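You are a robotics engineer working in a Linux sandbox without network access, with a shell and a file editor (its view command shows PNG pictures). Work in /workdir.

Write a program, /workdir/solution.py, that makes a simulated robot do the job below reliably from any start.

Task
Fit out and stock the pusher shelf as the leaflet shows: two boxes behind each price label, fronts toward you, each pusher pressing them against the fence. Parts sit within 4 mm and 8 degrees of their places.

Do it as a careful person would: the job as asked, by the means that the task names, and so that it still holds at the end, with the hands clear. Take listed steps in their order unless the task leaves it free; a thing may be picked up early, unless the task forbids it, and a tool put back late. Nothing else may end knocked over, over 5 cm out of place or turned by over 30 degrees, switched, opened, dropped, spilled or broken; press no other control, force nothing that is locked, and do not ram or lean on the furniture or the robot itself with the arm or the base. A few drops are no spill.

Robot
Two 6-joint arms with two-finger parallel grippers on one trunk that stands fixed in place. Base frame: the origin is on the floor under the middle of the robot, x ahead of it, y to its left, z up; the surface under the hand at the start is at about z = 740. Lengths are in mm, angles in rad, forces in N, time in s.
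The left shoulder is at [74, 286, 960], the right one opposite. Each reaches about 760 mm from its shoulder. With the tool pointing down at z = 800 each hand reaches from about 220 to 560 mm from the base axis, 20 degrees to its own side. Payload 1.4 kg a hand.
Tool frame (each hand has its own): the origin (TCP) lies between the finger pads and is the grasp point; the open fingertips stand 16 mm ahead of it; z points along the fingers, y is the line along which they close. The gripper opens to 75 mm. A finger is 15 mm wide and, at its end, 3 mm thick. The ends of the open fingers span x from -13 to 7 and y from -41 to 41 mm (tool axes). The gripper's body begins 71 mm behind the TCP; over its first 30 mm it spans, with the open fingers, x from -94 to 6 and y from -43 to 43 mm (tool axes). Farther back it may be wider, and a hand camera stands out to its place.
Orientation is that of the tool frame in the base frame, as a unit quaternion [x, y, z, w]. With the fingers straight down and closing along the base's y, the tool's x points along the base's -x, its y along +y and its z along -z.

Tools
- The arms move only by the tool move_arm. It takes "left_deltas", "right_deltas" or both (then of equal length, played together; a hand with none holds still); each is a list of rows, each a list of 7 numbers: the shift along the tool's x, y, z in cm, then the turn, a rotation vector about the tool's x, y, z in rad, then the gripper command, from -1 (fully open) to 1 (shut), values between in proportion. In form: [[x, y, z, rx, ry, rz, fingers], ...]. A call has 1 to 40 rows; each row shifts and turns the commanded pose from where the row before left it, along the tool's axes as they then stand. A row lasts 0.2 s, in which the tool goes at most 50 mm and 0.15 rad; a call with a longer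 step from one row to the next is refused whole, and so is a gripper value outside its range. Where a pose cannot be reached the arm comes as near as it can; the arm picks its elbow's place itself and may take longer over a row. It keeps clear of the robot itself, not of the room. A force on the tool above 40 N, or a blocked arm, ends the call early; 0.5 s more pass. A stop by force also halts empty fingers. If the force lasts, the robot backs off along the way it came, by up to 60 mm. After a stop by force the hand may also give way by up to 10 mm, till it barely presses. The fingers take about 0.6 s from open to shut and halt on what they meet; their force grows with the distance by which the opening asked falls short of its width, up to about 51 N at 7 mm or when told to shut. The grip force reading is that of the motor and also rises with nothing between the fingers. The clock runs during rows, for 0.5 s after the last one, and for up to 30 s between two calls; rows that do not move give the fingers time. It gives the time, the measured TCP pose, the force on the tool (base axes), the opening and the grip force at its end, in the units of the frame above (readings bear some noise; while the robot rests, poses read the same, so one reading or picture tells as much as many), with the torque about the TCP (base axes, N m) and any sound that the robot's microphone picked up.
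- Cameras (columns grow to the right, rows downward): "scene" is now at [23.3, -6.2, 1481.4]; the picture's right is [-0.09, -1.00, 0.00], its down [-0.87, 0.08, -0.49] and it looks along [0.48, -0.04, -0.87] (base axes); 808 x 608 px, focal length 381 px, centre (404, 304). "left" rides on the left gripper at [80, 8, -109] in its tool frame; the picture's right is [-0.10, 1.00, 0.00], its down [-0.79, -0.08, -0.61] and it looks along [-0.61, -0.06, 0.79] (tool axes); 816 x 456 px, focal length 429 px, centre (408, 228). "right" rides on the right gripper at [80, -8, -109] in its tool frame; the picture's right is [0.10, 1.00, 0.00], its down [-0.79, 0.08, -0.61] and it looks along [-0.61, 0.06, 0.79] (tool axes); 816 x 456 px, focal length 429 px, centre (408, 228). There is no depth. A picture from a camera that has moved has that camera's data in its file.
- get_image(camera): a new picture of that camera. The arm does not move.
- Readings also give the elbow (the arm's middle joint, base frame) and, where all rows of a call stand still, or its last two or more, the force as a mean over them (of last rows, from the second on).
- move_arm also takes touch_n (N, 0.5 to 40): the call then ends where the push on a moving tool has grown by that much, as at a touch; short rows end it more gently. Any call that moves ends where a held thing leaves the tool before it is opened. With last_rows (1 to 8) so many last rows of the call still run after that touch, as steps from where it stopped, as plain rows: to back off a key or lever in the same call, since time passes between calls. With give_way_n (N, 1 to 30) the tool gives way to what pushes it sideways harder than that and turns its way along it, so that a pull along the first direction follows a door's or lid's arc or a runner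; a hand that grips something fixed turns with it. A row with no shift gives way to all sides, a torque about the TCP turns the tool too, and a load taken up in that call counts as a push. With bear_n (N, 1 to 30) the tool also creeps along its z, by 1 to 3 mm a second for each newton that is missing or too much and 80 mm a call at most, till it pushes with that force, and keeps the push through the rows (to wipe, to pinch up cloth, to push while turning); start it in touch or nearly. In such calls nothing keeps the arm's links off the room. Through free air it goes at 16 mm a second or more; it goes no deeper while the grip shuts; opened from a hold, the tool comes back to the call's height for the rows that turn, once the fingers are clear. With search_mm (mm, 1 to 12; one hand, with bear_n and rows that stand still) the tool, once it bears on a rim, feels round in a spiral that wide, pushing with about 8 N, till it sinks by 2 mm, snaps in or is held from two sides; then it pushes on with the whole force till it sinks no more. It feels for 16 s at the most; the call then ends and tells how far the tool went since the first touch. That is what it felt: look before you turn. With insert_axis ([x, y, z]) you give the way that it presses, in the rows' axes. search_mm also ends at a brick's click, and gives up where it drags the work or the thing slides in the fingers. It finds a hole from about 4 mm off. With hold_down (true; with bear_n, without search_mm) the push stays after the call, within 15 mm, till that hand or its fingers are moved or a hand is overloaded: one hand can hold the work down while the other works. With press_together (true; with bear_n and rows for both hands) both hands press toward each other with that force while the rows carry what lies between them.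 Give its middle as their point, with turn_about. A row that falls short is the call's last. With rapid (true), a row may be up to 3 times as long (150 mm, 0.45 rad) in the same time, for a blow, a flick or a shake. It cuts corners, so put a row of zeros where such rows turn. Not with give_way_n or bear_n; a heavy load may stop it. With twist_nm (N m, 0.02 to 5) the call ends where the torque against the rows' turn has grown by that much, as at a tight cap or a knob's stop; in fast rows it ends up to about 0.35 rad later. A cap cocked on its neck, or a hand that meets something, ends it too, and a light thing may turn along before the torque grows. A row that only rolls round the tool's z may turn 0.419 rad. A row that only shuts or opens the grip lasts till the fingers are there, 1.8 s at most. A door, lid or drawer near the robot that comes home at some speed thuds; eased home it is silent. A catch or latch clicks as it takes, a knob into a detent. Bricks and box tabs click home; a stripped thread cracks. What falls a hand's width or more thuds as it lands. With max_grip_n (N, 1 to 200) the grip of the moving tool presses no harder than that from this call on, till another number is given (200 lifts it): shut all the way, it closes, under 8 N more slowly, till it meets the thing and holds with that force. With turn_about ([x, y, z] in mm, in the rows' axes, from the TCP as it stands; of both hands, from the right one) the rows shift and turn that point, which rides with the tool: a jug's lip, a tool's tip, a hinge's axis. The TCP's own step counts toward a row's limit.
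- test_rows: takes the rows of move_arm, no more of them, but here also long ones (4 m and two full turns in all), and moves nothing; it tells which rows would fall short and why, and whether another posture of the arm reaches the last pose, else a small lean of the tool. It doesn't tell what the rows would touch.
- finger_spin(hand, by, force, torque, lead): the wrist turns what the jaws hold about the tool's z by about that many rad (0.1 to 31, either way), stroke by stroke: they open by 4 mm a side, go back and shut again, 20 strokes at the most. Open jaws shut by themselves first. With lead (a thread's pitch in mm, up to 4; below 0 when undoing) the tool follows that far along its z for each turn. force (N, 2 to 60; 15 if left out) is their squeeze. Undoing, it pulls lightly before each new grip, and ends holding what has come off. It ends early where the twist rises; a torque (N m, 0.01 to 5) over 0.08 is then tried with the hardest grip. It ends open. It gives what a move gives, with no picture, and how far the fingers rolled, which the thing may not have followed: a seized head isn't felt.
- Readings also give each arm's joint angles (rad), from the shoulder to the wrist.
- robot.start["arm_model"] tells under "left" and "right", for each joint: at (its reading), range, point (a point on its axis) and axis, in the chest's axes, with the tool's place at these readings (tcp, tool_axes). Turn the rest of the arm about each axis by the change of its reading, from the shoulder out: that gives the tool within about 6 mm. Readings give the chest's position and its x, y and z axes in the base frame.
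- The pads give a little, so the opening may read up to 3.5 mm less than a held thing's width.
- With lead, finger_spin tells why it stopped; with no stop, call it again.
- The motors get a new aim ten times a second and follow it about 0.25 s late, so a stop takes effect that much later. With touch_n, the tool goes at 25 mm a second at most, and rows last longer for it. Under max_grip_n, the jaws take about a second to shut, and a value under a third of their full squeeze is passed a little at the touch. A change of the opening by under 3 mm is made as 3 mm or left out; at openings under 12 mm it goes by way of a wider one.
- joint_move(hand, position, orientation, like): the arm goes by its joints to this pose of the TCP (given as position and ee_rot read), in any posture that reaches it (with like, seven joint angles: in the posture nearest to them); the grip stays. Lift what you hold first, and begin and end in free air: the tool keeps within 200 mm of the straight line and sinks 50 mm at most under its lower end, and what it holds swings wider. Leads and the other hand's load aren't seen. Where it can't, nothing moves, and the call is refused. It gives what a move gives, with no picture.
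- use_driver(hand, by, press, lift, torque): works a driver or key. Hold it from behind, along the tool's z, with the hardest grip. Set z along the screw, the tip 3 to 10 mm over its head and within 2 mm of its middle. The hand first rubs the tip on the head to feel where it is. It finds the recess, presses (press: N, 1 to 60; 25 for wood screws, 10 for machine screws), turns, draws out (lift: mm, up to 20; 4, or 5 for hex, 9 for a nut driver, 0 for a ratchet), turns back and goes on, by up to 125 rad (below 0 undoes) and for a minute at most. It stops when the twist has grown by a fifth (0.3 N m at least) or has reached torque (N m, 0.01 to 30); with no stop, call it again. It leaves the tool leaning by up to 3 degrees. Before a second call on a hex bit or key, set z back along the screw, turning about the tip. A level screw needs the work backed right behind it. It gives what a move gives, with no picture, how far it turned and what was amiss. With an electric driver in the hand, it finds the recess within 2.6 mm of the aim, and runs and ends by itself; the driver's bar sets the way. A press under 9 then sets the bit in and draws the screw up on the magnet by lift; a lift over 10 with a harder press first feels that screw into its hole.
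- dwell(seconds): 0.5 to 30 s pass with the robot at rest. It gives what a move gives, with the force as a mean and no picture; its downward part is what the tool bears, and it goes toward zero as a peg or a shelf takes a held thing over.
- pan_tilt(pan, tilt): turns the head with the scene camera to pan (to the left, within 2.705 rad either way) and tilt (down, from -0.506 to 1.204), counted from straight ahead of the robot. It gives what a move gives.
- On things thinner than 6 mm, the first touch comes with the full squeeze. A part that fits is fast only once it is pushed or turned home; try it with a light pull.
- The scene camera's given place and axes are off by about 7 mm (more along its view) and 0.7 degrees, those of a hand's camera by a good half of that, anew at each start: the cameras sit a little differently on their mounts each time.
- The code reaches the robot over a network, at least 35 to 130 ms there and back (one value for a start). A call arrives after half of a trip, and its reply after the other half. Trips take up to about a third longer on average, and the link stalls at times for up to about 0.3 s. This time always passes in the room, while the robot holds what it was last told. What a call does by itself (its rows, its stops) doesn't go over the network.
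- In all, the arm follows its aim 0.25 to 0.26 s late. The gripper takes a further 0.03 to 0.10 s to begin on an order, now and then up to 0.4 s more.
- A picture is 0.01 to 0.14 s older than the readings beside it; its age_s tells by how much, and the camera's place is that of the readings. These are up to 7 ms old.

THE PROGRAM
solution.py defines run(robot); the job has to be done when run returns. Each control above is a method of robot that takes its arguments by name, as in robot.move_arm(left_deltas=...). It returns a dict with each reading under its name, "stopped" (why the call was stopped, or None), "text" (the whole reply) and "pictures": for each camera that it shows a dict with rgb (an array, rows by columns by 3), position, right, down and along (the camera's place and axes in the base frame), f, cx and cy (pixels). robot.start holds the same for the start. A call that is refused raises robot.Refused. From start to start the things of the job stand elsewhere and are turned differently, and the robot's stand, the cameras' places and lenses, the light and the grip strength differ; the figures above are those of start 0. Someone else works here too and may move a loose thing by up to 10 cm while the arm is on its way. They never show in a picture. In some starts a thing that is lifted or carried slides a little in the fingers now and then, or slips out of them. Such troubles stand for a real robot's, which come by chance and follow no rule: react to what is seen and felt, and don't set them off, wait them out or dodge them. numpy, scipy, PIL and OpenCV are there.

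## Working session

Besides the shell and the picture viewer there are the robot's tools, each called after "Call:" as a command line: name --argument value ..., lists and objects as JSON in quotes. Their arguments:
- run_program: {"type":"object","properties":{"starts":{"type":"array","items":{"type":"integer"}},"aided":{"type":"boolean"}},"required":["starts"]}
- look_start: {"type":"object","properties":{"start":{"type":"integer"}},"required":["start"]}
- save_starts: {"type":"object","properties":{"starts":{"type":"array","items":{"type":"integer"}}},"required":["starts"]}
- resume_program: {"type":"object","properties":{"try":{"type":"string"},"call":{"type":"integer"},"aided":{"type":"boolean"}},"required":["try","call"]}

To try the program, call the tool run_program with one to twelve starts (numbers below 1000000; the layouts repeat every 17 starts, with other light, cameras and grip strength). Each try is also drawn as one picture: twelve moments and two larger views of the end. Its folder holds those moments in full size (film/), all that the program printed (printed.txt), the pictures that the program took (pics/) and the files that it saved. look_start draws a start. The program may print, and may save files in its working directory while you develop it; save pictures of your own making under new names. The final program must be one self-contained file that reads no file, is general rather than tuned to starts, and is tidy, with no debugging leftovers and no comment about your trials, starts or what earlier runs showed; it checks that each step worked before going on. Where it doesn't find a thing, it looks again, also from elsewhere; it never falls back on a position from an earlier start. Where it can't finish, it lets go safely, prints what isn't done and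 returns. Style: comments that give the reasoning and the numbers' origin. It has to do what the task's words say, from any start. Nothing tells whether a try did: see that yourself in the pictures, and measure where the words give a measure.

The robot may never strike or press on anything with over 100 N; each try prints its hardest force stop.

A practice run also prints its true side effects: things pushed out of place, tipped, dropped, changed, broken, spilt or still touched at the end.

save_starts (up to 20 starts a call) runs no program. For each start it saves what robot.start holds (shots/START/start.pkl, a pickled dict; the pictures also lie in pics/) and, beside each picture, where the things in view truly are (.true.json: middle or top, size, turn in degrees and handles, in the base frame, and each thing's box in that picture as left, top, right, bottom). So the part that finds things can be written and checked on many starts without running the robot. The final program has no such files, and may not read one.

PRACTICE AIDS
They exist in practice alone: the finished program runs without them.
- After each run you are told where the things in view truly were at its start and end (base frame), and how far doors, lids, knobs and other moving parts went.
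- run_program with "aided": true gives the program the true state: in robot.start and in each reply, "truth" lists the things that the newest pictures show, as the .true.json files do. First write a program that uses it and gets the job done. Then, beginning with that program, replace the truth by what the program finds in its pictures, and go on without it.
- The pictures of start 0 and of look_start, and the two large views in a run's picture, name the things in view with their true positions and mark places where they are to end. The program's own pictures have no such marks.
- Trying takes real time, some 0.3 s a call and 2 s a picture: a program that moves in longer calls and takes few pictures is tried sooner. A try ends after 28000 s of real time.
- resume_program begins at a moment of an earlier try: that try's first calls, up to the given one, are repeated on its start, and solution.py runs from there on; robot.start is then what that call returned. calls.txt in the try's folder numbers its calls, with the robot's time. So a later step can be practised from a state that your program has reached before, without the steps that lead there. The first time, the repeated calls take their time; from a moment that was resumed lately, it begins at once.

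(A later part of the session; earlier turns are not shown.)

```bash
cd /workdir; cat src/g_job.py
```

```text
# ------------------------------------------------------------------ handling

PARK = np.array([-0.85, -0.2, 1.8, 1.2, np.pi / 2, 0])      # out of the head camera's view of the table

MASS = {"divider": 0.06, "fence": 0.1, "strip": 0.06, "rose": 0.1, "tea": 0.1, "plaster": 0.05}
FREE_SIGHT = (0, -0.27), (0.9, 0.25)            # middle and half size of a hand picture's part without fingers
SQUEEZE = {"rose": 30, "tea": 30, "plaster": 22}            # N; a plaster box caves in at about 37


class Entry:
    """The way of a held thing into its seat, one end first. Places are given by the foot of that
    leading end: along toward the end of its seat, aside and up, all from where it will rest."""

    def __init__(self, arm, seat):
        self.arm, self.seat = arm, seat
        self.rim, self.within, self.inward, self.pitch = SEATS[arm.held.kind]
        rooms = {}
        for self.end in (-1, 1):
            # The end on the camera's side is nearest to the wrist's axes and wanders least.
            rooms[self.end] = min(arm.room(self.at(-5, 0, self.rim + 4)), 0.12) + 0.01 * self.end * arm.grip[0, 0]
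        self.end = max(rooms, key=rooms.get)

    def at(self, along, aside, up, level=False, yaw=0):
        """The tool's pose."""
        tip = self.end * self.arm.held.shape.high[0]
        return (shift(z=up) @ self.seat @ shift(tip + along * self.end * self.inward, aside) @ turn(2, yaw * DEG)
                @ turn(1, 0 if level else self.end * self.pitch * DEG) @ shift(-tip) @ inv(self.arm.grip))

    def ends(self):
        """The places of the leading and of the trailing end."""
        thing = self.arm.held
        tips = np.outer([self.end, -self.end], [thing.shape.high[0], 0, 0])
        off = put(thing.T, tips) - put(self.seat, tips)
        return np.c_[(off @ self.seat[:3, :2]) * [self.end * self.inward, 1], off[:, 2]]

    def entered(self):
        """Whether each end is below the rim."""
        return self.ends()[:, 2] < self.within


class Worker:
    """The two arms at work in the world. One moves at a time; the other is parked."""

    def __init__(self, robot):
        self.robot, self.world = robot, None
        self.source = None                      # where the thing in hand was taken from the table
        self.arms = [Arm(robot, name) for name in SIDE]

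    # ---- getting about

    def outline(self, arm):
        """Points on the hand and on what it holds, in the tool's axes."""
        points = hand_points(round(arm.opening))
        return np.vstack([points, put(arm.grip, own_points(arm.held.kind))]) if arm.held else points

    def travel(self, arm, q):
        way = route(arm, q, self.outline(arm), Relief(self.world.solids(without=arm.held)), self.world.ground)
        check(way, "no clear way for the hand")
        if len(way) > 1:
            stopped = arm.swing(*way[:-1])
            check(not stopped, stopped)
        # The last course is a move of its own, so that it starts from where the arm has really got to.
        stopped = arm.swing(course(arm, arm.q, q))
        check(not stopped, stopped)

    def park(self, arms):
        for arm in arms:
            if np.abs(arm.q - PARK).max() > 0.15:
                self.travel(arm, PARK)

    def go(self, arm, T):
        self.park(other for other in self.arms if other is not arm)
        self.travel(arm, arm.joints_for(T))

    def glide(self, arm, *poses, step=15):
        stopped = arm.move(*poses, step=step)
        check(not stopped, stopped)

    def creep(self, arm, T, stages=3):
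        """A short move in stages, each of which takes back what friction has bent the last one by."""
        start = arm.T
        for k in range(stages):
            self.glide(arm, blend(start, T, (k + 1) / stages), step=5)

    # ---- looking with the hand

    def sight(self, arm, wanted=None, reach=9):
        """Take a hand picture and learn from it. The view's `found` tells each thing's match and
        number of points."""
        world, picture, best = self.world, arm.look(), None
        before = {t: t.T for t in world.things if t is not arm.held and t is not world.leaflet}
        if arm.held:
            arm.check_grip(picture)
        # A right fit rates about 0.6. One that rates less may have locked on the neighbours of the
        # shelf's many parallel lines, so a wider search follows.
        for wide in (False, True) if arm.calibrated else (True,):
            view = copy.copy(picture)
            for thing, T in before.items():
                thing.T, thing.C = T, None
            if wide:
                arm.place(view, doubt=25)
                pixels, rolls = (24, [0]) if arm.calibrated else (75, np.arange(-9, 10, 3))
                aim_camera(view, [*before], world.things, pixels, rolls)
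            view.found = world.refine(view, [*before], wanted, reach)
            match, counts = np.array(list(view.found.values())).T
            view.match = match @ counts / counts.sum() if counts.sum() > 80 else 0
            if not best or view.match > best.match + 0.05:
                best, after = view, {t: t.T for t in before}
            if view.match > 0.55 or counts.sum() < 150:
                break
        for thing, T in after.items():
            thing.T = T
        if best.match > MATCHED:
            arm.learn(best)
        if arm.held:
            arm.held.T = arm.T @ arm.grip
        return best

    def lookouts(self, arm, target, distances):
        """Tool poses, well above everything and within the table's width (there are walls beyond),
        from which the hand's camera sees the target."""
        T = looks_at(arm, target, distances)
        T = T[self.world.within(T[:, :3, 3], -400, 400, 560)]
        return T[Relief(self.world.solids()).gap(T, hand_points(75)[::3], WIDE) > 60]

    def nearer_arm(self, point):
        return self.arms[int(point[1] < 0)]

    def side_views(self, arm, thing):
        """Hand pictures of a thing, one after another, from about 35 degrees beside it and with as
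        much of it in sight as can be."""
        T = self.lookouts(arm, put(thing.T, thing.shape.high * [0, 0, 0.5]), (260, 330))
        cameras = T @ arm.mount
        eyes = put(inv(thing.T), cameras[:, :3, 3])
        costs = np.abs(np.abs(eyes[:, 1]) / np.linalg.norm(eyes, axis=1) - 0.6) + np.abs(eyes[:, 0]) / 1000
        costs += np.linalg.norm(arm.joints_for(T) - arm.q, axis=1) / 20
        points = put(thing.T, block(*np.linspace(thing.shape.low, thing.shape.high, 3).T))
        P = put_all(inv(cameras), points)
        costs += (np.abs(P[..., :2] / P[..., 2:] - FREE_SIGHT[0]) > FREE_SIGHT[1]).any(2).mean(1)
        others = [t for t in self.world.things if t is not thing]
        for k in np.argsort(costs)[:40]:
            depths = [t.shape.hit(put(inv(t.T), cameras[k, :3, 3]), (points - cameras[k, :3, 3]) @ t.T[:3, :3])[0]
                      for t in others]
            costs[k] += (np.min(depths, 0) < 1).mean() - 1
        for _ in range(min(len(T), 3)):
            k = costs.argmin()
            costs += 2 * (np.linalg.norm(eyes - eyes[k], axis=1) < 120)
            self.go(arm, T[k])
            yield self.sight(arm, None if thing.home else thing, 25)

    def inspect(self, thing):
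        """Confirm where a loose thing stands and which way it faces."""
        if not thing.on_shelf and self.world.within(thing.T[:3, 3], FENCE_X - 6, 167, 179):     # it has dropped there
            thing.T = shift(z=DECK if thing.item in LANES else FLOOR) @ thing.T
        for view in self.side_views(self.nearer_arm(thing.T[:3, 3]), thing):
            if thing.item in ("strip", "fence"):
                self.world.check_stance(view, thing)
            if view.found[thing][0] > MATCHED and self.world.check_front(view, thing):
                self.world.note_ground(thing)
                thing.inspected = True
                break
        return thing.inspected

    def search_around(self, point):
        """Look down on a point of the table with a hand's camera, for the parts that are missing."""
        arm = self.nearer_arm(point)
        T = self.lookouts(arm, point, (380, 440))
        if len(T):
            self.go(arm, T[(T @ arm.mount)[:, 2, 3].argmax()])
            self.world.find_missing(Finder(self.sight(arm).halved()))

    def account_for_parts(self):
        """Make sure of every loose part: one that is overlooked could be run into."""
        world = self.world
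        places = list(put(world.shelf.T, block((-100, 120), (0, 230, -230, 440, -440), [0])))
        for _ in range(40):
            unsure = [t for t in world.parts if not (t.home or t.inspected)]
            if unsure:
                thing = max(unsure, key=lambda t: t.T[1, 3])
                if not self.inspect(thing):
                    note("   NOT THERE", thing.kind, show(thing.T))
                    world.parts.remove(thing)
                    world.recall()
                    places.insert(0, thing.T[:3, 3])
            elif world.missing() and places:
                self.search_around(places.pop(0))
        check(not world.missing(), "not found standing on the table: " + ", ".join(world.missing()))

    def seated(self, arm, thing, seat):
        """Whether a part that has just been let go sits in its seat, the right way round."""
        shown = False
        for view in self.side_views(arm, thing):
            thing.T, shown = seat, shown or view.found[thing][0] > 0.5
            if verdict := seating(view, thing, self.world.things):
                return verdict > 0 and self.world.check_front(view, thing) >= 0
        return shown

    def calibrate(self, arm):
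        """Look at the shelf from five postures, each as unlike the earlier ones as can be."""
        T = self.lookouts(arm, put(self.world.shelf.T, np.array([40, 60 * arm.side, 20])), (280, 340))
        q = arm.joints_for(T)
        novelty, seen, matches = -np.linalg.norm(q - np.median(q, 0), axis=1), [], 0
        for k in range(5):
            seen.append(novelty.argmax())
            novelty = np.linalg.norm(q[:, None] - q[seen], axis=2).min(1)
            self.go(arm, T[seen[-1]])
            if k == 0:
                arm.find_fingers()
            matches += self.sight(arm).match > MATCHED
        arm.calibrated = matches >= 4
        if not arm.calibrated:
            arm.forget()
            raise Trouble(f"the {arm.name} hand's pictures don't fit the shelf")

    # ---- taking and leaving

    def take(self, arm, thing, grip, opening):
        if not thing.on_shelf:
            self.source = thing.T
        arm.open_to(opening)
        for rise, least in ((2 * RISE, 0.2), (RISE, 0.32)):
            above, lean = hover(arm, thing.T @ grip.take, rise, astride=True)
            if np.isfinite(lean):
                self.go(arm, above)
                view = self.sight(arm, thing)
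                check(view.found[thing][0] > least, f"the {thing.kind} is not where it was")
        T = thing.T @ grip.take
        arm.settle(hover(arm, T, RISE, astride=True)[0], 2, 1, 2)
        self.glide(arm, T)
        arm.settle(T)
        note("   at grip", tw(inv(arm.T) @ T), arm.room(T))
        check(arm.miss(T)[0] < 5, "the fingers met something")
        if thing.kind == "fallen fence":        # a fingertip slides along the plate up to the foot
            self.glide(arm, thing.T @ shift(z=-8) @ grip.take, step=4)
        arm.open_to(0, max_grip_n=SQUEEZE.get(thing.kind, 200))
        arm.play(arm.still(2))
        check(grip.fits(arm.opening), "the fingers missed")
        # The pads centre the thing and turn it flat; in their own plane it stays where it was.
        short = twist(untwist(inv(T) @ arm.T) * [1, 0, 1, 0, 1, 0])
        arm.hold(thing, inv(grip.T @ short), grip.release)
        arm.load = MASS[thing.item]
        self.glide(arm, hover(arm, arm.T, RISE, astride=True)[0])
        if grip.slant:
            arm.hold(thing, inv(grip.held_at(arm.opening) @ short), grip.release)

    def let_go(self, arm, rest):
        """Leave the held thing, which will come to rest at this pose."""
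        arm.relax()
        arm.held.T, arm.held, arm.load = rest, None, 0.0
        arm.open_to(arm.release)
        self.glide(arm, hover(arm, arm.T, RISE)[0], step=10)

    def bring(self, arm, stop):
        """Carry the held thing to above a stop, and see there how it sits in the fingers."""
        for _ in range(3):
            grip, T = arm.grip, arm.tool_for(shift(stop.beyond) @ stop.T)
            # Friction in the wrist can leave it 20 mm off, so a box waits above the others in the shelf.
            high, lean = hover(arm, T, stop.rise + RISE)
            waits = arm.swung or (stop.ends is not None and np.isfinite(lean))
            self.go(arm, high if waits else hover(arm, T, stop.rise)[0])
            self.sight(arm)
            if arm.grip is grip or arm.swung:
                break

    def set_down(self, arm, stop):
        self.bring(arm, stop)
        T = arm.tool_for(stop.T)
        self.glide(arm, shift(z=6) @ T, step=10)
        arm.settle(shift(z=6) @ T, 1.5, 0.5, 2)
        self.glide(arm, shift(z=-9) @ T, step=4)
        rest = arm.T @ inv(T) @ stop.T
        self.let_go(arm, standing(*rest[:2, 3], yaw_of(rest)))

    def put_back(self, arm):
        """Set the held thing down on the table, if possible where it came from."""
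        planner = Planner([arm], arm.held, self.world.solids(without=arm.held), self.world.ground)
        stop = planner.resting_place(arm, arm.tool_for(pose()), self.source)
        check(stop, "no place to set it down")
        self.set_down(arm, stop)

    def put_below(self, arm):
        """The last resort: lower the held thing onto whatever lies below it."""
        thing, relief = arm.held, Relief(self.world.solids(without=arm.held))
        arm.move(shift(z=-relief.gap(arm.T, self.outline(arm))) @ arm.T, step=8)
        self.let_go(arm, standing(*thing.T[:2, 3], yaw_of(thing.T)))

    def seat_part(self, arm, stop):
        """Put a thin part in as a person would: one end first, pecking about until it drops below
        the rim; then along to the seat's end, which lines up the other end; then level."""
        entry, kind = Entry(arm, stop.T), arm.held.kind
        at, rim = entry.at, entry.rim
        asides = np.arange(-5, 5.1, 0.25)
        odds = np.exp(-0.5 * (asides / 1.8) ** 2)   # of the seat's lying there; it has 1.2 mm of play a side
        strays = [0]                            # by how much the joints' friction bends the way down
        for along in [-5] * 4 + [-8] * 6:
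            aside = asides[gaussian_filter(odds, 3).argmax()] - np.mean(strays)
            self.glide(arm, at(along, aside, rim + 4), step=12)
            arm.settle(at(along, aside, rim + 4), 0.6, 0.2, 2)
            self.glide(arm, at(along, aside, min(rim - 15, -1)), step=5)
            note("peck", along, aside, entry.ends().ravel())
            if entry.entered()[0]:
                break
            odds[np.abs(asides - entry.ends()[0, 1]) < 1.1] *= 0.2
< truncated lines 306-364 >
...ox did not find its way in")
        self.creep(arm, at(off, 0, 10, True), 2)
        # Low down the arm reaches farther.
        T, relief = stop.ends @ inv(arm.grip), Relief(self.world.solids(without=arm.held))
        free = (arm.room(shift(z=10) @ T) > 0.05) & (relief.gap(T, hand_points(round(arm.opening))) > 0)
        if free.any():
            entry.seat = stop.ends[free.argmax()]
            self.glide(arm, at(off, 0, 9, True), step=6)
        arm.settle(at(off, 0, 7, True), 1, 0.5, 2)
        self.glide(arm, at(off, 0, -5, True), step=4)
        self.watch(arm)
        note("down", entry.ends().ravel())
        check(entry.ends()[:, 2].max() < 8, f"the {kind} box did not go all the way down")

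    def plan(self, things, goals):
        """The cheapest first carry toward a goal for any of these things: its planner, hand, grip and stop; or None."""
        world, least, best = self.world, np.inf, None
        for thing in things:
            planner = Planner(self.arms, thing, world.solids(without=thing), world.ground)
            leg = planner.first_leg(goals, least)
            if leg and leg[0] < least:
                least, best = leg[0], (planner, *leg[1:])
        return best

    def carry(self, kind, goals, home):
        """Bring a loose thing of this kind to one of the goals, or at least a stage nearer.
        One that lies askew on the shelf goes first."""
        spare = [t for t in self.world.parts if t.item == kind and not t.home]
        spare = [t for t in spare if t.on_shelf] or spare
        loose = [t for t in spare if t.kind == kind]
        leg = self.plan(loose, goals)
        if not leg:
            return self.rescue(min(spare, key=lambda t: t in loose))
        planner, arm, grip, stop = leg
        thing = planner.thing
        note("leg", arm.name, kind, show(thing.T), show(grip.T), grip.slant, "goal" if stop in goals else "relay", show(stop.T))
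        try:
            self.take(arm, thing, grip, planner.opening(arm, grip)[0])
            if stop not in goals:
                return self.set_down(arm, stop)
            self.bring(arm, stop)
            check(not arm.swung, f"the {kind} has swung round in the fingers")
            if kind in LANES:
                self.lower_box(arm, stop)
                thing.home = home
                # One that leans toward the robot falls back on its foot.
                middle = put(thing.T, thing.shape.low * [0, 1, 0]) + thing.shape.high[1] * self.world.shelf.T[:3, 0]
                self.let_go(arm, standing(*middle[:2], yaw_of(stop.T), TABLE + DECK))
                match, _ = self.sight(arm, thing).found[thing]
                note("placed", tw(inv(stop.ends[0]) @ thing.T), match)
                check(match > 0.3, f"the {kind} box does not stand in its lane")
            else:
                self.seat_part(arm, stop)
                thing.home = home
                self.let_go(arm, stop.T)
                check(self.seated(arm, thing, stop.T), f"the {kind} does not sit right")
        except Trouble:
            thing.home, thing.inspected = None, False
            arm.mishaps[grip] += 1
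            raise

    def hand_over(self, giver, stop):
        """Hold a fallen part out to the other hand, which takes it by its thickness and sets it down upright."""
        self.bring(giver, stop)
        part, taker = giver.held, self.arms[giver.side > 0]
        upright = part.T @ shift(0, part.shape.low[1], part.shape.high[2] / 2) @ turn(0, -np.pi / 2)
        # The two hands' fingers are clear of each other from 80 mm apart.
        grips = [g for g in grips_for(part.item) if abs(g.T[0, 3] - inv(giver.grip)[0, 3]) > 80]
        costs = reach_costs(taker, upright[None], [g.T for g in grips], 0)[0] + [g.cost for g in grips]
        check(costs.min() < np.inf, f"the other hand can't reach the {part.item}")
        grip = grips[costs.argmin()]
        T = upright @ grip.T
        taker.open_to(grip.width + PICK_PLAY[0])
        self.travel(taker, taker.joints_for(T @ shift(z=-60)))
        self.glide(taker, T)
        taker.settle(T)
        taker.open_to(0, max_grip_n=200)
        taker.play(taker.still(2))
        taken = grip.fits(taker.opening)
        if taken:
            giver.held, giver.load, taker.load = None, 0.0, giver.load
            part.become(part.item, taker.T @ inv(grip.T))
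        leaver = giver if taken else taker
        leaver.open_to(50)
        leaver.move(leaver.T @ shift(z=-60))
        check(taken, f"the other hand missed the {part.item}")
        taker.hold(part, inv(grip.T), grip.release)
        self.put_back(taker)

    def rescue(self, thing):
        """Bring a thing that has been dropped back on its foot, or first to where there is room to
        take it. The next look round shows how it has ended up."""
        fallen = thing.kind != thing.item
        check(fallen or thing.item == "strip", f"no {thing.item} is within reach")
        planner = Planner(self.arms, thing, self.world.solids(without=thing), self.world.ground)
        goals, thing.inspected = meetings(), False
        if fallen and thing.kind in PINCHES and (leg := planner.first_leg(goals, np.inf)):
            _, arm, grip, stop = leg
            note("leg", arm.name, thing.kind, show(thing.T), show(grip.T), "goal" if stop in goals else "relay", show(stop.T))
            self.take(arm, thing, grip, planner.opening(arm, grip)[0])
            return self.hand_over(arm, stop) if stop in goals else self.set_down(arm, stop)
        plan = thing.item in LANES and planner.tipping(thing.T) or planner.dragging()
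        check(plan, f"no room to stand the {thing.item} up")
        arm, way = plan
        note("stroke", arm.name, show(thing.T), show(way[0]), way[-1][:3, 3] - way[0][:3, 3])
        arm.open_to(0)
        self.go(arm, hover(arm, thing.T @ way[0], RISE)[0])
        check(self.sight(arm, thing).found[thing][0] > MATCHED, f"the {thing.item} is not where it was")
        self.glide(arm, thing.T @ way[0])
        arm.settle(thing.T @ way[0])
        self.glide(arm, *thing.T @ way[1:], step=4)
        arm.relax()
        self.glide(arm, hover(arm, arm.T, RISE)[0])

    def shove(self, lane, distance, overrun):
        """Move a pusher by this distance with shut fingers."""
        world, pusher = self.world, self.world.pushers[lane]
        fixed = Relief(STAND + solids_of(t for t in world.things if t is not pusher and t not in world.boxes_in(lane)))
        planner = Planner(self.arms, pusher, world.solids(without=pusher), world.ground)
        # A shallower hold is less sure, but lets the hand lean farther over the boxes.
        plan = planner.shove(distance, overrun, fixed, 20) or planner.shove(distance, overrun, fixed, 12)
        check(plan, "the pusher is out of reach")
        arm, start, mark = plan
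        along = world.shelf.T[:3, 0] * np.sign(distance)
        arm.open_to(0)
        self.go(arm, hover(arm, start, 35)[0])
        self.sight(arm)
        self.glide(arm, start)
        arm.settle(start, 1.5, 1, 2)
        # Until the arm is at rest, its readings may show it at the mark although the pusher holds it back.
        for _ in range(4):
            self.glide(arm, mark, step=12)
            arm.rest()
            note("shove", arm.name, tw(inv(pose(mark[:3, 3])) @ pose(arm.T[:3, 3]))[:3])
            if (mark - arm.T)[:3, 3] @ along < 2:
                break
        if distance > 0:
            arm.relax()
        pusher.T = world.pusher_at(lane, PUSHER_LOCK if distance > 0 else stocked_travel(lane))
        self.glide(arm, pose(-12 * along) @ arm.T, hover(arm, pose(-12 * along) @ arm.T, 35)[0])


# ------------------------------------------------------------------ the job

class Job(Worker):

    def __init__(self, robot):
        super().__init__(robot)
        self.head_error = pose()                # the head camera's true pose in its given one
        self.retries = 0                        # of the step at hand

    def filled(self, home):
        return any(t.home == home for t in self.world.parts)

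    def stock(self, lane, home):
        world = self.world
        for box in world.parts:
            # One that has slipped out of the fingers into its place may stay there,
            # unless it leaves no room for the one behind it.
            T = inv(world.shelf.T) @ box.T
            in_place = box.on_shelf and abs(T[1, 3] - LANES[lane]) < 6 and T[1, 0] < -0.99
            if box.kind == lane and in_place and not box.home and (T[0, 3] < 36 or world.boxes_in(lane)):
                box.home = home
                return
        self.carry(lane, lane_goals(world.shelf, lane, world.boxes_in(lane)), home)

    def lock(self, lane):
        """Push a pusher back onto its lock, which is just before its end stop; farther if it has sprung back."""
        self.shove(lane, PUSHER_LOCK - self.world.travel(lane) + 2 + 3 * min(self.retries, 2), 4)

    def release(self, lane):
        """Pull a pusher off its lock, and see that it has pressed the boxes against the fence.
        Print on the lids passes for edges, so the back box has to match better there than where it was."""
        world = self.world
        back, _, _ = moving = [*world.boxes_in(lane), world.pushers[lane]]
        stayed = [Thing(t.kind, t.T, spread(1, 0.5)) for t in moving]
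        others = [t for t in world.things if t not in moving]
        # A stretched arm gives by 20 mm before the lock does. The pusher then runs 58 mm.
        self.shove(lane, -26 - 6 * min(self.retries, 2), -20)
        self.survey()
        check(world.travel(lane) < PUSHER_LOCK - 6, "the pusher is still locked")
        for view in self.side_views(self.nearer_arm(back.T[:3, 3]), back):
            (match, count), rival = view.found[back], fit(view, stayed, others + stayed, (2, 1.2, 0.7))[0][0]
            note("released", match, count, rival)
            if count > 30 and max(match, rival) > 0.42 and abs(match - rival) > 0.1:
                if match > rival:
                    return
                break
        for thing, old in zip(moving, stayed):
            thing.T = old.T
        raise Trouble("the boxes have not moved up to the fence")

    def stages_left(self):
        """What the leaflet shows and is not done yet, stage by stage: the names of each stage's
        steps, and what does them. Within a stage the order is free."""
        world = self.world

        def fitting(kind, seats):
            return {name: functools.partial(self.carry, kind, seat_goals(world.shelf, kind, y), name)
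                    for name, y in seats.items() if not self.filled(name)}

        # The middle lane comes first, while the hand can still lean over the outer ones.
        rows = [{f"{row} {lane} box": functools.partial(self.stock, lane, f"{row} {lane} box")
                 for lane in ("tea", "plaster", "rose") if not self.filled(f"{row} {lane} box")}
                for row in ("front", "back")]
        unfilled = [lane for lane in LANES if len(world.boxes_in(lane)) < 2]
        locks = {f"lock the {lane} pusher": functools.partial(self.lock, lane)
                 for lane in unfilled if world.travel(lane) < PUSHER_LOCK - 6}
        releases = {f"release the {lane} pusher": functools.partial(self.release, lane)
                    for lane in LANES if lane in unfilled or world.travel(lane) > stocked_travel(lane) + 4}
        stages = [fitting("divider", {f"divider {k + 1}": y for k, y in enumerate(POCKET_YS)}),
                  fitting("fence", {"fence": 0}), fitting("strip", {"price strip": 0}), locks, *rows, releases]
        return list(filter(None, stages))

    def survey(self):
        self.park(self.arms)
        view = View(self.robot.get_image(camera="scene")["pictures"]["scene"])
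        view.T, view.C = view.given @ self.head_error, spread(2, 0.2) if self.world else view.C
        view.hidden = view.cover(STAND[:1] + [s for arm in self.arms for s in arm.solids()], 3)
        finder = Finder(view)
        self.world = self.world or World(finder)
        self.world.survey(finder)
        self.head_error = inv(view.given) @ view.T
        return view

    def find_shelf(self):
        """The first look. With the head straight and tilted by 1 rad, the whole table is in view."""
        for arm in self.arms:
            arm.swing(course(arm, arm.q, PARK))
        for pan, tilt in ((0, 1.0), (0.2, 0.85), (-0.2, 0.85), (0, 1.15), (0, 0.7)):
            self.robot.pan_tilt(pan=pan, tilt=tilt)
            with contextlib.suppress(Trouble):
                self.survey()
                break
        check(self.world, "the shelf and its leaflet are not in sight")
        self.robot.pan_tilt(pan=0, tilt=1.0)

    def look_round(self):
        for arm in self.arms:
            if not arm.calibrated:
                self.calibrate(arm)
        self.survey()
        self.account_for_parts()

    def recover(self, last):
        """Put back what a hand holds, and lift the hands clear."""
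        for arm in self.arms:
            if arm.held and last:
                self.put_below(arm)
            elif arm.held:
                arm.relax()
                arm.move(hover(arm, arm.T, RISE)[0])
                self.put_back(arm)
            elif np.abs(arm.q - PARK).max() > 0.15:
                arm.relax()
                arm.open_to(max(arm.opening + 10, 20))
                arm.move(hover(arm, arm.T, RISE)[0])

    def attempt(self, name, action):
        """Whether an action has worked. After trouble, the hands are made free for the next one."""
        for k in range(5):
            try:
                self.recover(k == 4) if k else action()
                return k == 0
            except (Trouble, self.robot.Refused) as trouble:
                print(f"{name}: {trouble}")
        return False

    def work(self):
        """Each round looks afresh and takes a step of the first stage that is not done, so one that
        has failed is tried again. One that keeps failing lets the others of its stage go first."""
        self.find_shelf()
        tries = collections.Counter()
        while max(tries.values(), default=0) < 12 and not any(arm.held for arm in self.arms):
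            if not self.attempt("looking round", self.look_round):
                tries["looking round"] += 4
            elif stages := self.stages_left():
                name = min(stages[0], key=lambda name: tries[name] // 5)
                note("STEP", name)
                self.retries = tries[name]
                tries[name] += 1
                self.attempt(name, stages[0][name])
            else:
                return


def run(robot):
    job = Job(robot)
    try:
        job.work()
        job.park(job.arms)
    except (Trouble, robot.Refused) as trouble:
        print(f"Stopped: {trouble}")
    left = [name for stage in job.stages_left() for name in stage] if job.world else ["everything"]
    print("Not done: " + ", ".join(left) if left else "The shelf is fitted out and stocked.")
```

```bash
cd /workdir; sed -n 304,366p src/g_job.py; cat src/f_finding.py
```

```text
                break
            odds[np.abs(asides - entry.ends()[0, 1]) < 1.1] *= 0.2
            strays.append(entry.ends()[0, 1] - aside)
            arm.relax()
        check(entry.entered()[0], f"the {kind} did not find its way in")
        # The end stays pressed down meanwhile, or it climbs the wall that it is pushed against.
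        # If it stops short of where the seat should end, it may only have stuck.
        along, aside, _ = entry.ends()[0]
        for _ in range(2):
            aim = max(along, 0) + 10
            self.glide(arm, at(aim, aside, min(rim - 12, 2)), step=4)
            note("slid", entry.ends().ravel())
            along = entry.ends()[0, 0]
            if 0.25 < along < aim - 5:
                break
        check(along < aim - 5, f"the {kind} did not meet the end of its seat")
        along += 2
        self.glide(arm, at(along, aside, -2, True), step=2)
        note("down", entry.ends().ravel())
        # If the other end has caught on the rim, work it in: along, to and fro sideways, and down.
        for _ in range(2):
            if entry.ends()[:, 2].max() > 3.5:
                self.glide(arm, *(at(along, aside, -3, True, yaw) for yaw in (1.5, -1.5, 0)), step=2)
                note("pushed", entry.ends().ravel())
        # With one end in a slot it can't fall over, and a look tells more about the other end than
        # the readings do. The strip would fall off its rib, so it has to be in with both.
        _, asides, ups = entry.ends().T
        trailing = ups[1] < rim if entry.inward > 0 else entry.entered()[1] and abs(asides.mean()) < 4.5
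        check(entry.entered()[0] and trailing, f"the {kind} did not go down")

    def watch(self, arm):
        """Look at the held thing, and tell whether the picture fits the shelf. To make up for a wide
        swing, the hand would have to lean onto its neighbours."""
        view = self.sight(arm)
        check(not arm.swung, f"the {arm.held.kind} has swung round in the fingers")
        return view.match > MATCHED

    def lower_box(self, arm, stop):
        """Lower a box between two dividers, which leave it 5 mm: one end first, then over to that
        side, level, and back to the middle. A box that catches turns in the fingers or bends the
        wrist back, neither of which the readings show, so the camera watches."""
        entry, kind, off = Entry(arm, stop.T), arm.held.kind, 0
        at, rim = entry.at, entry.rim
        for _ in range(4):
            # Any higher, the trailing end could get over the top of the next lane's box.
            self.creep(arm, at(off - 8, 0, rim + 6))
            self.creep(arm, at(off - 8, 0, rim - 12))
            fitted = self.watch(arm)
            note("peck", off - 8, 0, entry.ends().ravel())
            if entry.entered()[0]:
                self.creep(arm, at(off + 3, 0, rim - 11), 2)
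                self.creep(arm, at(off + 3, 0, rim - 15, True), 2)
                bent = fitted > self.watch(arm)
                note("levelled", entry.ends().ravel(), bent)
                if entry.entered().all() and not bent:
                    break
            off += 5 if entry.entered()[0] else -5
            arm.relax()
            self.glide(arm, shift(z=12) @ arm.T)
        else:
            raise Trouble(f"the {kind} box did not find its way in")
        self.creep(arm, at(off, 0, 10, True), 2)
        # Low down the arm reaches farther.


# ------------------------------------------------------------------ finding things

KIT = {"strip": 1, "rose": 2, "tea": 2, "plaster": 2, "fence": 1, "divider": 4}    # plainest first
FOUND = 0.38                                    # real things rate 0.42 to 0.8, clutter up to 0.36
MATCHED = 0.36                                  # edges that lie at random match up to about 0.3
UNMOVED = 0.1                                   # bonus of the place at which a thing was before

# Logarithms of red and of blue over green, measured against the table's colour.
TINTS = {"grey": (0, 0), "shelf": (-0.055, 0.08), "fence": (-0.07, 0.02), "pusher": (0.66, -0.9),
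         "rose": (0.19, 0.1), "tea": (-0.155, -0.21), "plaster": (-0.13, 0.17), "strip": (-0.7, -0.88)}


def tint(rgb):
    log = np.log(np.maximum(rgb, 3))
    return log[..., [0, 2]] - log[..., 1:2]


@functools.cache
def edge_samples(kind):
    """Points on a shape's edges, with the edge's direction and the normals of the two faces that
    meet there. Short edges get more than their share, since they tell where a long thing ends."""
    rows = []
    for solid in SHAPES[kind].solids:
        part = Shape([solid])
        for a, b in part.corners[part.edges]:
            faces = part.planes[np.abs(part.planes @ np.c_[np.r_[a, 1], np.r_[b, 1]]).max(1) < 1e-3, :3]
            count = int(np.sqrt(np.linalg.norm(b - a)) / 1.6)
            rows += [(a + (b - a) * (k + 0.5) / count, b - a, *faces[:2]) for k in range(count)]
    return tuple(np.array(column, np.float32) for column in zip(*rows))


class Finder:
    """Searches a picture, of about 2 mm a pixel, for things that stand on the table."""

    def __init__(self, view):
        self.view, self.field = view, view.edge_field(0.8)
        view.hidden[[0, -1]] = view.hidden[:, [0, -1]] = True   # stands for all outside the picture
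        self.grid = np.indices(view.size).T.reshape(-1, 2)
        x, y, _ = view.on_level(self.grid, TABLE).T
        ahead = (np.abs(x - 480) < 220) & (np.abs(y) < 500) & ~view.hidden.ravel()     # mostly table
        tints = tint(cv2.GaussianBlur(view.image, (0, 0), 0.8))
        tints -= np.median(tints.reshape(-1, 2)[ahead], 0)
        nearest = np.argmin([((tints - np.float32(t)) ** 2).sum(-1) for t in TINTS.values()], 0)
        self.tinted = {kind: (nearest == k) & ~view.hidden for k, kind in enumerate(TINTS)}
        self.tinted["divider"] = self.tinted["leaflet"] = nearest <= 2
        self.tinted |= {"fallen " + item: self.tinted[item] for item in KIT}

    def lookup(self, image, uv):
        u, v = np.moveaxis((uv + 0.5).astype(int).clip(0, self.view.size - 1), -1, 0)
        return image[v, u]

    def colour_share(self, kind, poses, taken):
        """How much of a thing has its colour at each pose. Dividers are as grey as the table; for
        them the table beside the foot is looked at too, which rules out the table's edge and legs."""
        across, up = {"fence": ([0], [0.6]), "fallen fence": ([0.35, 0.8], [0.4]),
                      "divider": ([-2.5, 0, 2.5], [0, 1])}.get(kind, ([-0.6, 0.6], [1]))
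        points = block(np.linspace(-0.9, 0.9, 7), across, up) * SHAPES[kind].high
        uv = self.view.pixels(put_all(poses, points))
        shown = ~self.lookup(self.view.hidden, uv)
        right = self.lookup(self.tinted[kind] | (taken & (kind == "divider")), uv)
        return (right & shown).sum(1) / np.maximum(shown.sum(1), 0.7 * len(points))

    def edge_share(self, kind, poses, taken):
        """How well a thing's edges show at each pose, leaving out the pixels already taken."""
        X, along, *faces = edge_samples(kind)
        M = (inv(self.view.T) @ poses).astype(np.float32)
        P, along = put_all(M, X), along @ np.swapaxes(M[:, :3, :3], 1, 2)
        eye = inv(M)[:, :3, 3]
        facing = np.maximum(*(eye @ n.T - (n * X).sum(1) for n in faces)) > 0
        flat = P[..., :2] / np.maximum(P[..., 2:], 1)
        uv, tangent = self.view.centre + self.view.f * flat, along[..., :2] - flat * along[..., 2:]
        strength = -(self.lookup(self.field, uv) * doubled(tangent)).sum(-1) / ((tangent ** 2).sum(-1) + 1)
        counted = facing & ~self.lookup(taken, uv)
        return (strength * counted).sum(1) / np.maximum(counted.sum(1), 0.7 * facing.sum(1))

    def proposals(self, kind, taken, inside):
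        """Poses at which an edge in the picture is the middle of one of the thing's top edges."""
        shape = SHAPES[kind]
        near = cv2.dilate(self.tinted[kind].astype(np.uint8), np.ones((5, 5))) > 0
        at = self.grid[((np.linalg.norm(self.field, axis=2) > 0.3) & near & ~taken).ravel()]
        angle = np.arctan2(*self.lookup(self.field, at).T[::-1]) / 2
        a, b = (self.view.on_level(at + k * np.c_[-np.sin(angle), np.cos(angle)], TABLE + shape.high[2])
                for k in (0, 1))
        lines = standing(a[:, 0], a[:, 1], np.arctan2(*(b - a).T[1::-1]) % np.pi - np.pi)[inside(a)]
        if kind == "fallen fence":                              # its foot may lie on either side
            lines = np.vstack([lines, lines @ turn(2, np.pi)])
        sides = shape.corners[shape.corners[:, 2] > shape.high[2] - 2, 1]
        offsets = (sides.min(), sides.max()) if np.ptp(sides) > 5 else [sides.mean()]
        return np.vstack([lines @ turn(2, k * 3.5 / shape.high[0]) @ shift(y=-offset)
                          for k in range(-3, 4) for offset in offsets])

    def rate(self, thing, known, taken):
        """Fit a thing to the picture, and rate it by its edges and its colour."""
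        view, camera = self.view, (self.view.T, self.view.C)
        thing.C, view.C = spread((6, 3, 0), (0, 0, 3)), spread(0.3, 0.05)
        match = fit(view, [thing], known + [thing], (2, 1.2, 0.7))[0][0]
        view.T, view.C = camera
        edges, colour = (share(thing.kind, thing.T[None], taken)[0] for share in (self.edge_share, self.colour_share))
        return np.sqrt(max(match * edges * colour, 0))

    def search(self, kind, known, inside, earlier=()):
        """The rating of the best place for one more thing of this kind, and the thing there.
        `inside` tells at which points it may stand. One of the `earlier` things may come back,
        with a bonus for being where it was."""
        view, tips = self.view, np.outer([-1, 1], [SHAPES[kind].high[0], 0, 0])
        taken = view.hidden | view.cover(solids_of(known), 1)
        poses = self.proposals(kind, taken, inside)
        colours = in_parts(lambda part: self.colour_share(kind, part, taken), poses)
        poses, colours = poses[colours > 0.4], colours[colours > 0.4]
        scores = colours ** 2 * in_parts(lambda part: self.edge_share(kind, part, taken), poses)
        found = [(self.rate(Thing(kind, old.T), known, taken) + UNMOVED, old) for old in earlier]
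        for _ in range(min(len(poses), 6)):
            thing = Thing(kind, poses[scores.argmax()])
            scores[np.abs(put_all(poses, tips) - put(thing.T, tips)).max((1, 2)) < 9] = -1
            found.append((self.rate(thing, known, taken), thing))
        return max(found, key=lambda rated: rated[0], default=(0.0, None))

    def shelf(self):
        """The shelf, from its three orange pushers, or None. A wooden floor has their colour too."""
        _, _, stats, centres = cv2.connectedComponentsWithStats(
            cv2.morphologyEx(self.tinted["pusher"].astype(np.uint8), cv2.MORPH_OPEN, np.ones((5, 5))))
        points = self.view.on_level(centres[1:][np.argsort(-stats[1:, cv2.CC_STAT_AREA])], TABLE + 58)
        points = points[(np.abs(points[:, :2] - [480, 0]) < [230, 450]).all(1)][:12]
        ys = np.array(list(LANES.values()))
        for left, middle, right in itertools.permutations(points, 3):
            T = standing(*middle[:2], np.arctan2(*(left - right)[1::-1]) - np.pi / 2) @ shift(-PUSHER_X, -ys[1])
            if np.abs(put(T, block([PUSHER_X], ys, [58])) - [left, middle, right]).max() < 12:
                shelf = Thing("shelf", T)
                if locate(self.view, shelf, [shelf], 12, 3)[0] > 0.45:
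                    return Thing("shelf", shelf.T)
        return None

    def pusher_travel(self, lane, rest):
        """How far back a pusher stands from its pose at rest, or None if that doesn't show. Seen from
        the front, the top of its plate is the last orange along its track. A box may hide it; if that
        box stands well behind where two boxes reach, the pusher can only be on its lock."""
        def shows(tinted, travels, height):
            points = put_all(rest @ shift(travels), block([0], (-10, 0, 10), [height]))
            return self.lookup(self.tinted[tinted], self.view.pixels(points)).mean(1) > 0.5

        travels = np.arange(-10, PUSHER_LOCK + 20)
        orange = shows("pusher", travels, SHAPES["pusher"].high[2])
        if orange.sum() > 1:
            return float(np.clip(travels[orange].max() - 3, 0, PUSHER_LOCK))
        lid = shows(lane, stocked_travel(lane) + np.arange(16, 28), DECK + SHAPES[lane].high[2])
        return PUSHER_LOCK if lid.mean() > 0.6 else None


def facing(view, thing, things):
    """1 if the thing's front is where its pose has it, -1 if opposite, 0 if this picture can't tell."""
    def shown(x, y, z):
        points = put(thing.T, block(x, y, z))
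        uv = view.pixels(points)
        seen = view.shows(uv) & (view.cast(uv, things)[0] > put(inv(view.T), points)[:, 2] - 2)
        return sample(view.image, uv), seen

    (long, half, top), eye = thing.shape.high, put(inv(thing.T), view.T[:3, 3])
    side = np.sign(eye[1])
    if thing.item in ("divider", "fence"):                      # they bear no print
        return 1
    if thing.kind == "plaster":
        # Both faces bear the same print, but the name on the lid stands 3.5 mm behind the middle.
        x = np.linspace(-0.65, 0.65, 40) * long
        (back, a), (front, b) = (shown(x, s * np.arange(2.5, 8), [top]) for s in (1, -1))
        if (a & b).sum() < 60:
            return 0
        darker = np.log(front[a & b].mean() / back[a & b].mean())
        return np.sign(darker) if abs(darker) > 0.06 else 0
    if abs(eye[1]) - half < 0.23 * np.linalg.norm(eye):         # print fades at a glancing angle
        return 0
    if thing.kind == "fallen strip":
        # The groove in its foot is a deeper green than its upper face, and its top edge a paler one.
        x = np.linspace(-0.9, 0.9, 60) * long
        (edge, a), (face, b) = shown(x, [side * half], np.arange(3, 8)), shown(x, (-5, 0, 5), [top])
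        if min(a.mean(), b.mean()) < 0.3:
            return 0
        edge, face = (np.percentile(tint(colours).mean(1), 25) for colours in (edge[a], face[b]))
        note("   groove", side, edge / face)
        return -side if edge / face > 1 else side
    if thing.kind != thing.item:
        # The bar code on a box's foot is 16 mm high, the name on its lid 10 mm at the most.
        z = np.arange(4, top - 3)
        colours, seen = shown(np.arange(-24, 25), [side * half], z)
        if seen.mean() < 0.9:
            return 0
        stripes = np.linalg.norm(np.diff(np.log(colours + 3).reshape(-1, len(z), 3), axis=0), axis=2).mean(0)
        note("   foot", thing.kind, side, (stripes > stripes.max() / 2).sum())
        return -side if (stripes > stripes.max() / 2).sum() > 13 else side
    if thing.kind == "strip":
        # Three white labels lie on its green front, one before each lane.
        x = side * (np.array(list(LANES.values()))[:, None] + np.linspace(-16, 16, 9)).ravel()
        (label, a), (green, b) = (shown(x + d, [side * half], (10, 14, 18)) for d in (0, side * 50))
        if (a & b).sum() < 20:
            return 0
        whiter = (tint(label) - tint(green))[a & b, 1].mean()
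        return -side if whiter > 0.3 else side if whiter < 0.1 else 0
    # A soap box has bold print in front and small print behind. In blots of 2.5 to 7 mm the
    # brightness varies by 7 to 18 % on the one and by up to 3 % on the other.
    x = np.arange(7 - long, long - 7)
    colours, seen = shown(x, [side * half], np.arange(7, top - 7))
    seen = binary_erosion(seen.reshape(len(x), -1), iterations=7, border_value=1)
    if seen.sum() < 1200:
        return 0
    light = np.log(colours.mean(1) + 3).reshape(seen.shape) * seen
    fine, coarse = (gaussian_filter(light, mm)[seen] / gaussian_filter(1.0 * seen, mm)[seen] for mm in (2.5, 7))
    bold = np.std(fine - coarse)
    return -side if bold > 0.055 else side if bold < 0.04 else 0


def perches(kind, seat):
    """The poses of a part in its seat, and with one end or both up on the rim."""
    return [seat @ shift(z=(a + b) / 2) @ turn(1, (a - b) / (2 * SHAPES[kind].high[0]))
            for a, b in itertools.product((0, SEATS[kind][0]), repeat=2)]


def seating(view, thing, things):
    """1 if a part sits in the seat that its pose gives, -1 if an end is still up on the rim (the
    pose then follows it), 0 if this picture can't tell."""
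    seat, camera, results = thing.T, (view.T, view.C), []
    for thing.T in perches(thing.kind, seat):
        view.T, view.C = camera
        thing.C = spread((2, 0.7, 0.7), (1, 0.2, 0.3))
        match, count = fit(view, [thing], things, (2, 1.2, 0.7))
        results.append((match[0] * (count[0] > 60), thing.T))
    view.T, view.C = camera
    seated, raised = results[0], max(results[1:], key=lambda r: r[0])
    note("   seating", np.array([r[0] for r in results]))
    sure = abs(seated[0] - raised[0]) > 0.08 and max(seated[0], raised[0]) > 0.45
    thing.T = raised[1] if sure and raised[0] > seated[0] else seat
    return np.sign(seated[0] - raised[0]) * sure


class World:
    """What is known of the things on the table."""

    def __init__(self, finder):
        self.shelf = finder.shelf()
        check(self.shelf, "the shelf is not in sight")
        self.pushers = {lane: Thing("pusher", self.pusher_at(lane, 0)) for lane in LANES}
        self.parts, self.unseen = [], []
        rating, self.leaflet = finder.search("leaflet", [self.shelf], lambda p: self.within(p, 250, 550, 300))
        check(rating > FOUND, "the leaflet is not in sight")
        self.ground = put(self.shelf.T, self.shelf.shape.corners)[:, :2]    # points known to lie on the table

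    @property
    def things(self):
        return [self.shelf, self.leaflet, *self.pushers.values(), *self.parts]

    def solids(self, without=None):
        return STAND + solids_of(t for t in self.things if t is not without)

    def within(self, points, near, far, aside):
        x, y, _ = put(inv(self.shelf.T), points).T
        return (near < x) & (x < far) & (np.abs(y) < aside)

    def travel(self, lane):
        """How far a lane's pusher stands back from its rest."""
        return (inv(self.shelf.T) @ self.pushers[lane].T)[0, 3] - PUSHER_X

    def pusher_at(self, lane, travel):
        return self.shelf.T @ shift(PUSHER_X + travel, LANES[lane])

    def boxes_in(self, lane):
        """The boxes that stand in a lane, from the back to the front."""
        return sorted((t for t in self.parts if t.home and t.kind == lane), key=lambda t: -t.T[0, 3])

    def close_up(self, lane):
        """Move a lane's boxes as far forward as its pusher must have pushed them."""
        limit = PUSHER_X + self.travel(lane) + SHAPES["pusher"].low[0]
        for box in self.boxes_in(lane):
            x, y = (inv(self.shelf.T) @ box.T)[:2, 3]
            if x > limit - box.shape.high[1]:
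                x = limit - box.shape.high[1]
                box.T = self.shelf.T @ standing(x, y, -np.pi / 2, DECK)
            limit = x - box.shape.high[1]

    def missing(self):
        return list((collections.Counter(KIT) - collections.Counter(t.item for t in self.parts)).elements())

    def refine(self, view, used, wanted=None, reach=9):
        """Fit the camera and these things together, the wanted one after a search within `reach`.
        Returns each thing's match and number of points."""
        before = {t: t.T for t in used}
        if wanted:
            locate(view, wanted, self.things, reach, reach / 2.5)
            before[wanted] = wanted.T if reach > 9 else before[wanted]
        for t in used:
            t.C = (None if t is self.shelf else spread((1.5, 0.3, 0), 0) if t.kind == "pusher" else
                   spread(1, (1.5, 0.3, 0.5)) if t.home else
                   spread((4, 4, 0), (0, 0, 2)) / (9 if t.inspected and t is not wanted else 1))
        found = dict(zip(used, zip(*fit(view, used, self.things, expected=before))))
        for t, (match, count) in found.items():
            # What sits in a seat or on a track is better known from that than from a picture.
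            if t.kind == "pusher" or (t.home and t.kind not in LANES) or match < 0.34 or count < 30:
                t.T = before[t]
        return found

    def find_missing(self, finder, earlier=()):
        """Search a picture for the parts that are not accounted for."""
        def search(kind):
            return finder.search(kind, self.things, lambda p: self.within(p, -260, 320, 640),
                                 [t for t in earlier if t.kind == kind and t not in self.parts])

        for item in self.missing():
            rating, thing = search(item)
            note("   found", item, rating, thing in earlier)
            if "fallen " + item in SHAPES and (rating < FOUND + UNMOVED or thing not in earlier):
                rating, thing = max((rating, thing), search("fallen " + item), key=lambda rated: rated[0])
                note("   or", thing and thing.kind, rating)
            if rating > FOUND:
                self.parts.append(thing)

    def check_stance(self, view, part):
        """A dropped strip or fence may lie flat, which looks much the same from above, or have caught
        in its seat. Keep the stance that explains the most edge points in a hand's picture."""
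        item, others = part.item, [t for t in self.things if t is not part]
        seat, level = seat_goals(self.shelf, item)[0].T, standing(*part.T[:2, 3], yaw_of(part.T))
        rivals = [Thing(item, level), Thing("fallen " + item, level)]
        if item == "fence":
            rivals += [Thing("fallen fence", T) for T in (level @ turn(2, np.pi), self.shelf.T @ HOOKED)]
        if np.linalg.norm((part.T - seat)[:2, 3]) < 60:
            rivals += [Thing(item, T) for T in perches(item, seat)]
        for rival in rivals:
            match, count = locate(view, rival, others + [rival], *((12, 2.5) if rival.on_shelf else (25, 5)))
            least = 0.4 if rival.kind == "fence" else 0.48      # against the shelf an upright fence shows faintly
            if match > least and match * count > 1.1 * np.prod(view.found[part]):
                note("   stance", part.kind, *view.found[part], rival.kind, show(rival.T), match, count)
                part.become(rival.kind, rival.T)
                view.found[part] = match, count

    def check_lone(self, finder, box):
        """A box that is alone in its lane has room to be pushed back or knocked on its back.
        Its true pose rates about 0.65, a wrong one mostly under 0.5."""
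        others = [t for t in self.things if t is not box]
        taken = finder.view.hidden | finder.view.cover(solids_of(t for t in others if t.item in LANES), 1)
        least = max(finder.rate(Thing(box.kind, box.T), others, taken) + UNMOVED, 0.5)
        length = PUSHER_X + PUSHER_LOCK - FENCE_FACE
        for kind in (box.item, "fallen " + box.item):
            poses = self.shelf.T @ against_fence(kind) @ shift(y=np.arange(length - 2 * SHAPES[kind].high[1]))
            rival = Thing(kind, poses[finder.edge_share(kind, poses, taken).argmax()])
            rating = finder.rate(rival, others, taken)
            note("   lone", kind, least, rating, (inv(self.shelf.T) @ rival.T)[0, 3])
            if rating > least:
                least, box.home, box.inspected = rating, None, True
                box.become(kind, rival.T)

    def check_front(self, view, thing):
        """Turn a thing's pose round if its print shows it to be wrong. Returns what `facing` does."""
        sign = facing(view, thing, self.things)
        if sign < 0:
            thing.T = thing.T @ turn(2, np.pi)
        return sign

    def survey(self, finder):
        """Bring everything up to date from a picture of the head camera."""
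        earlier, self.parts = [t for t in self.parts if not t.on_shelf], [t for t in self.parts if t.on_shelf]
        for lane, pusher in self.pushers.items():
            travel = finder.pusher_travel(lane, self.pusher_at(lane, 0))
            if travel is not None:
                pusher.T = self.pusher_at(lane, PUSHER_LOCK if travel > PUSHER_LOCK - 8 else travel * (travel > 8))
            self.close_up(lane)
        self.find_missing(finder, earlier)
        self.refine(finder.view, self.things)
        for lane in LANES:
            boxes = [t for t in self.parts if t.on_shelf and t.item == lane]
            if len(boxes) == 1:
                self.check_lone(finder, *boxes)
        self.unseen = [t for t in earlier if t not in self.parts]
        self.recall()

    def recall(self):
        """What the head camera didn't show is still there until a closer look says otherwise."""
        for thing in self.unseen[:]:
            if thing.item in self.missing():
                thing.inspected = False
                self.parts.append(thing)
                self.unseen.remove(thing)

    def note_ground(self, thing):
        ground = np.vstack([self.ground, put(thing.T, thing.shape.corners)[:, :2]])
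        self.ground = ground[ConvexHull(ground).vertices]
```

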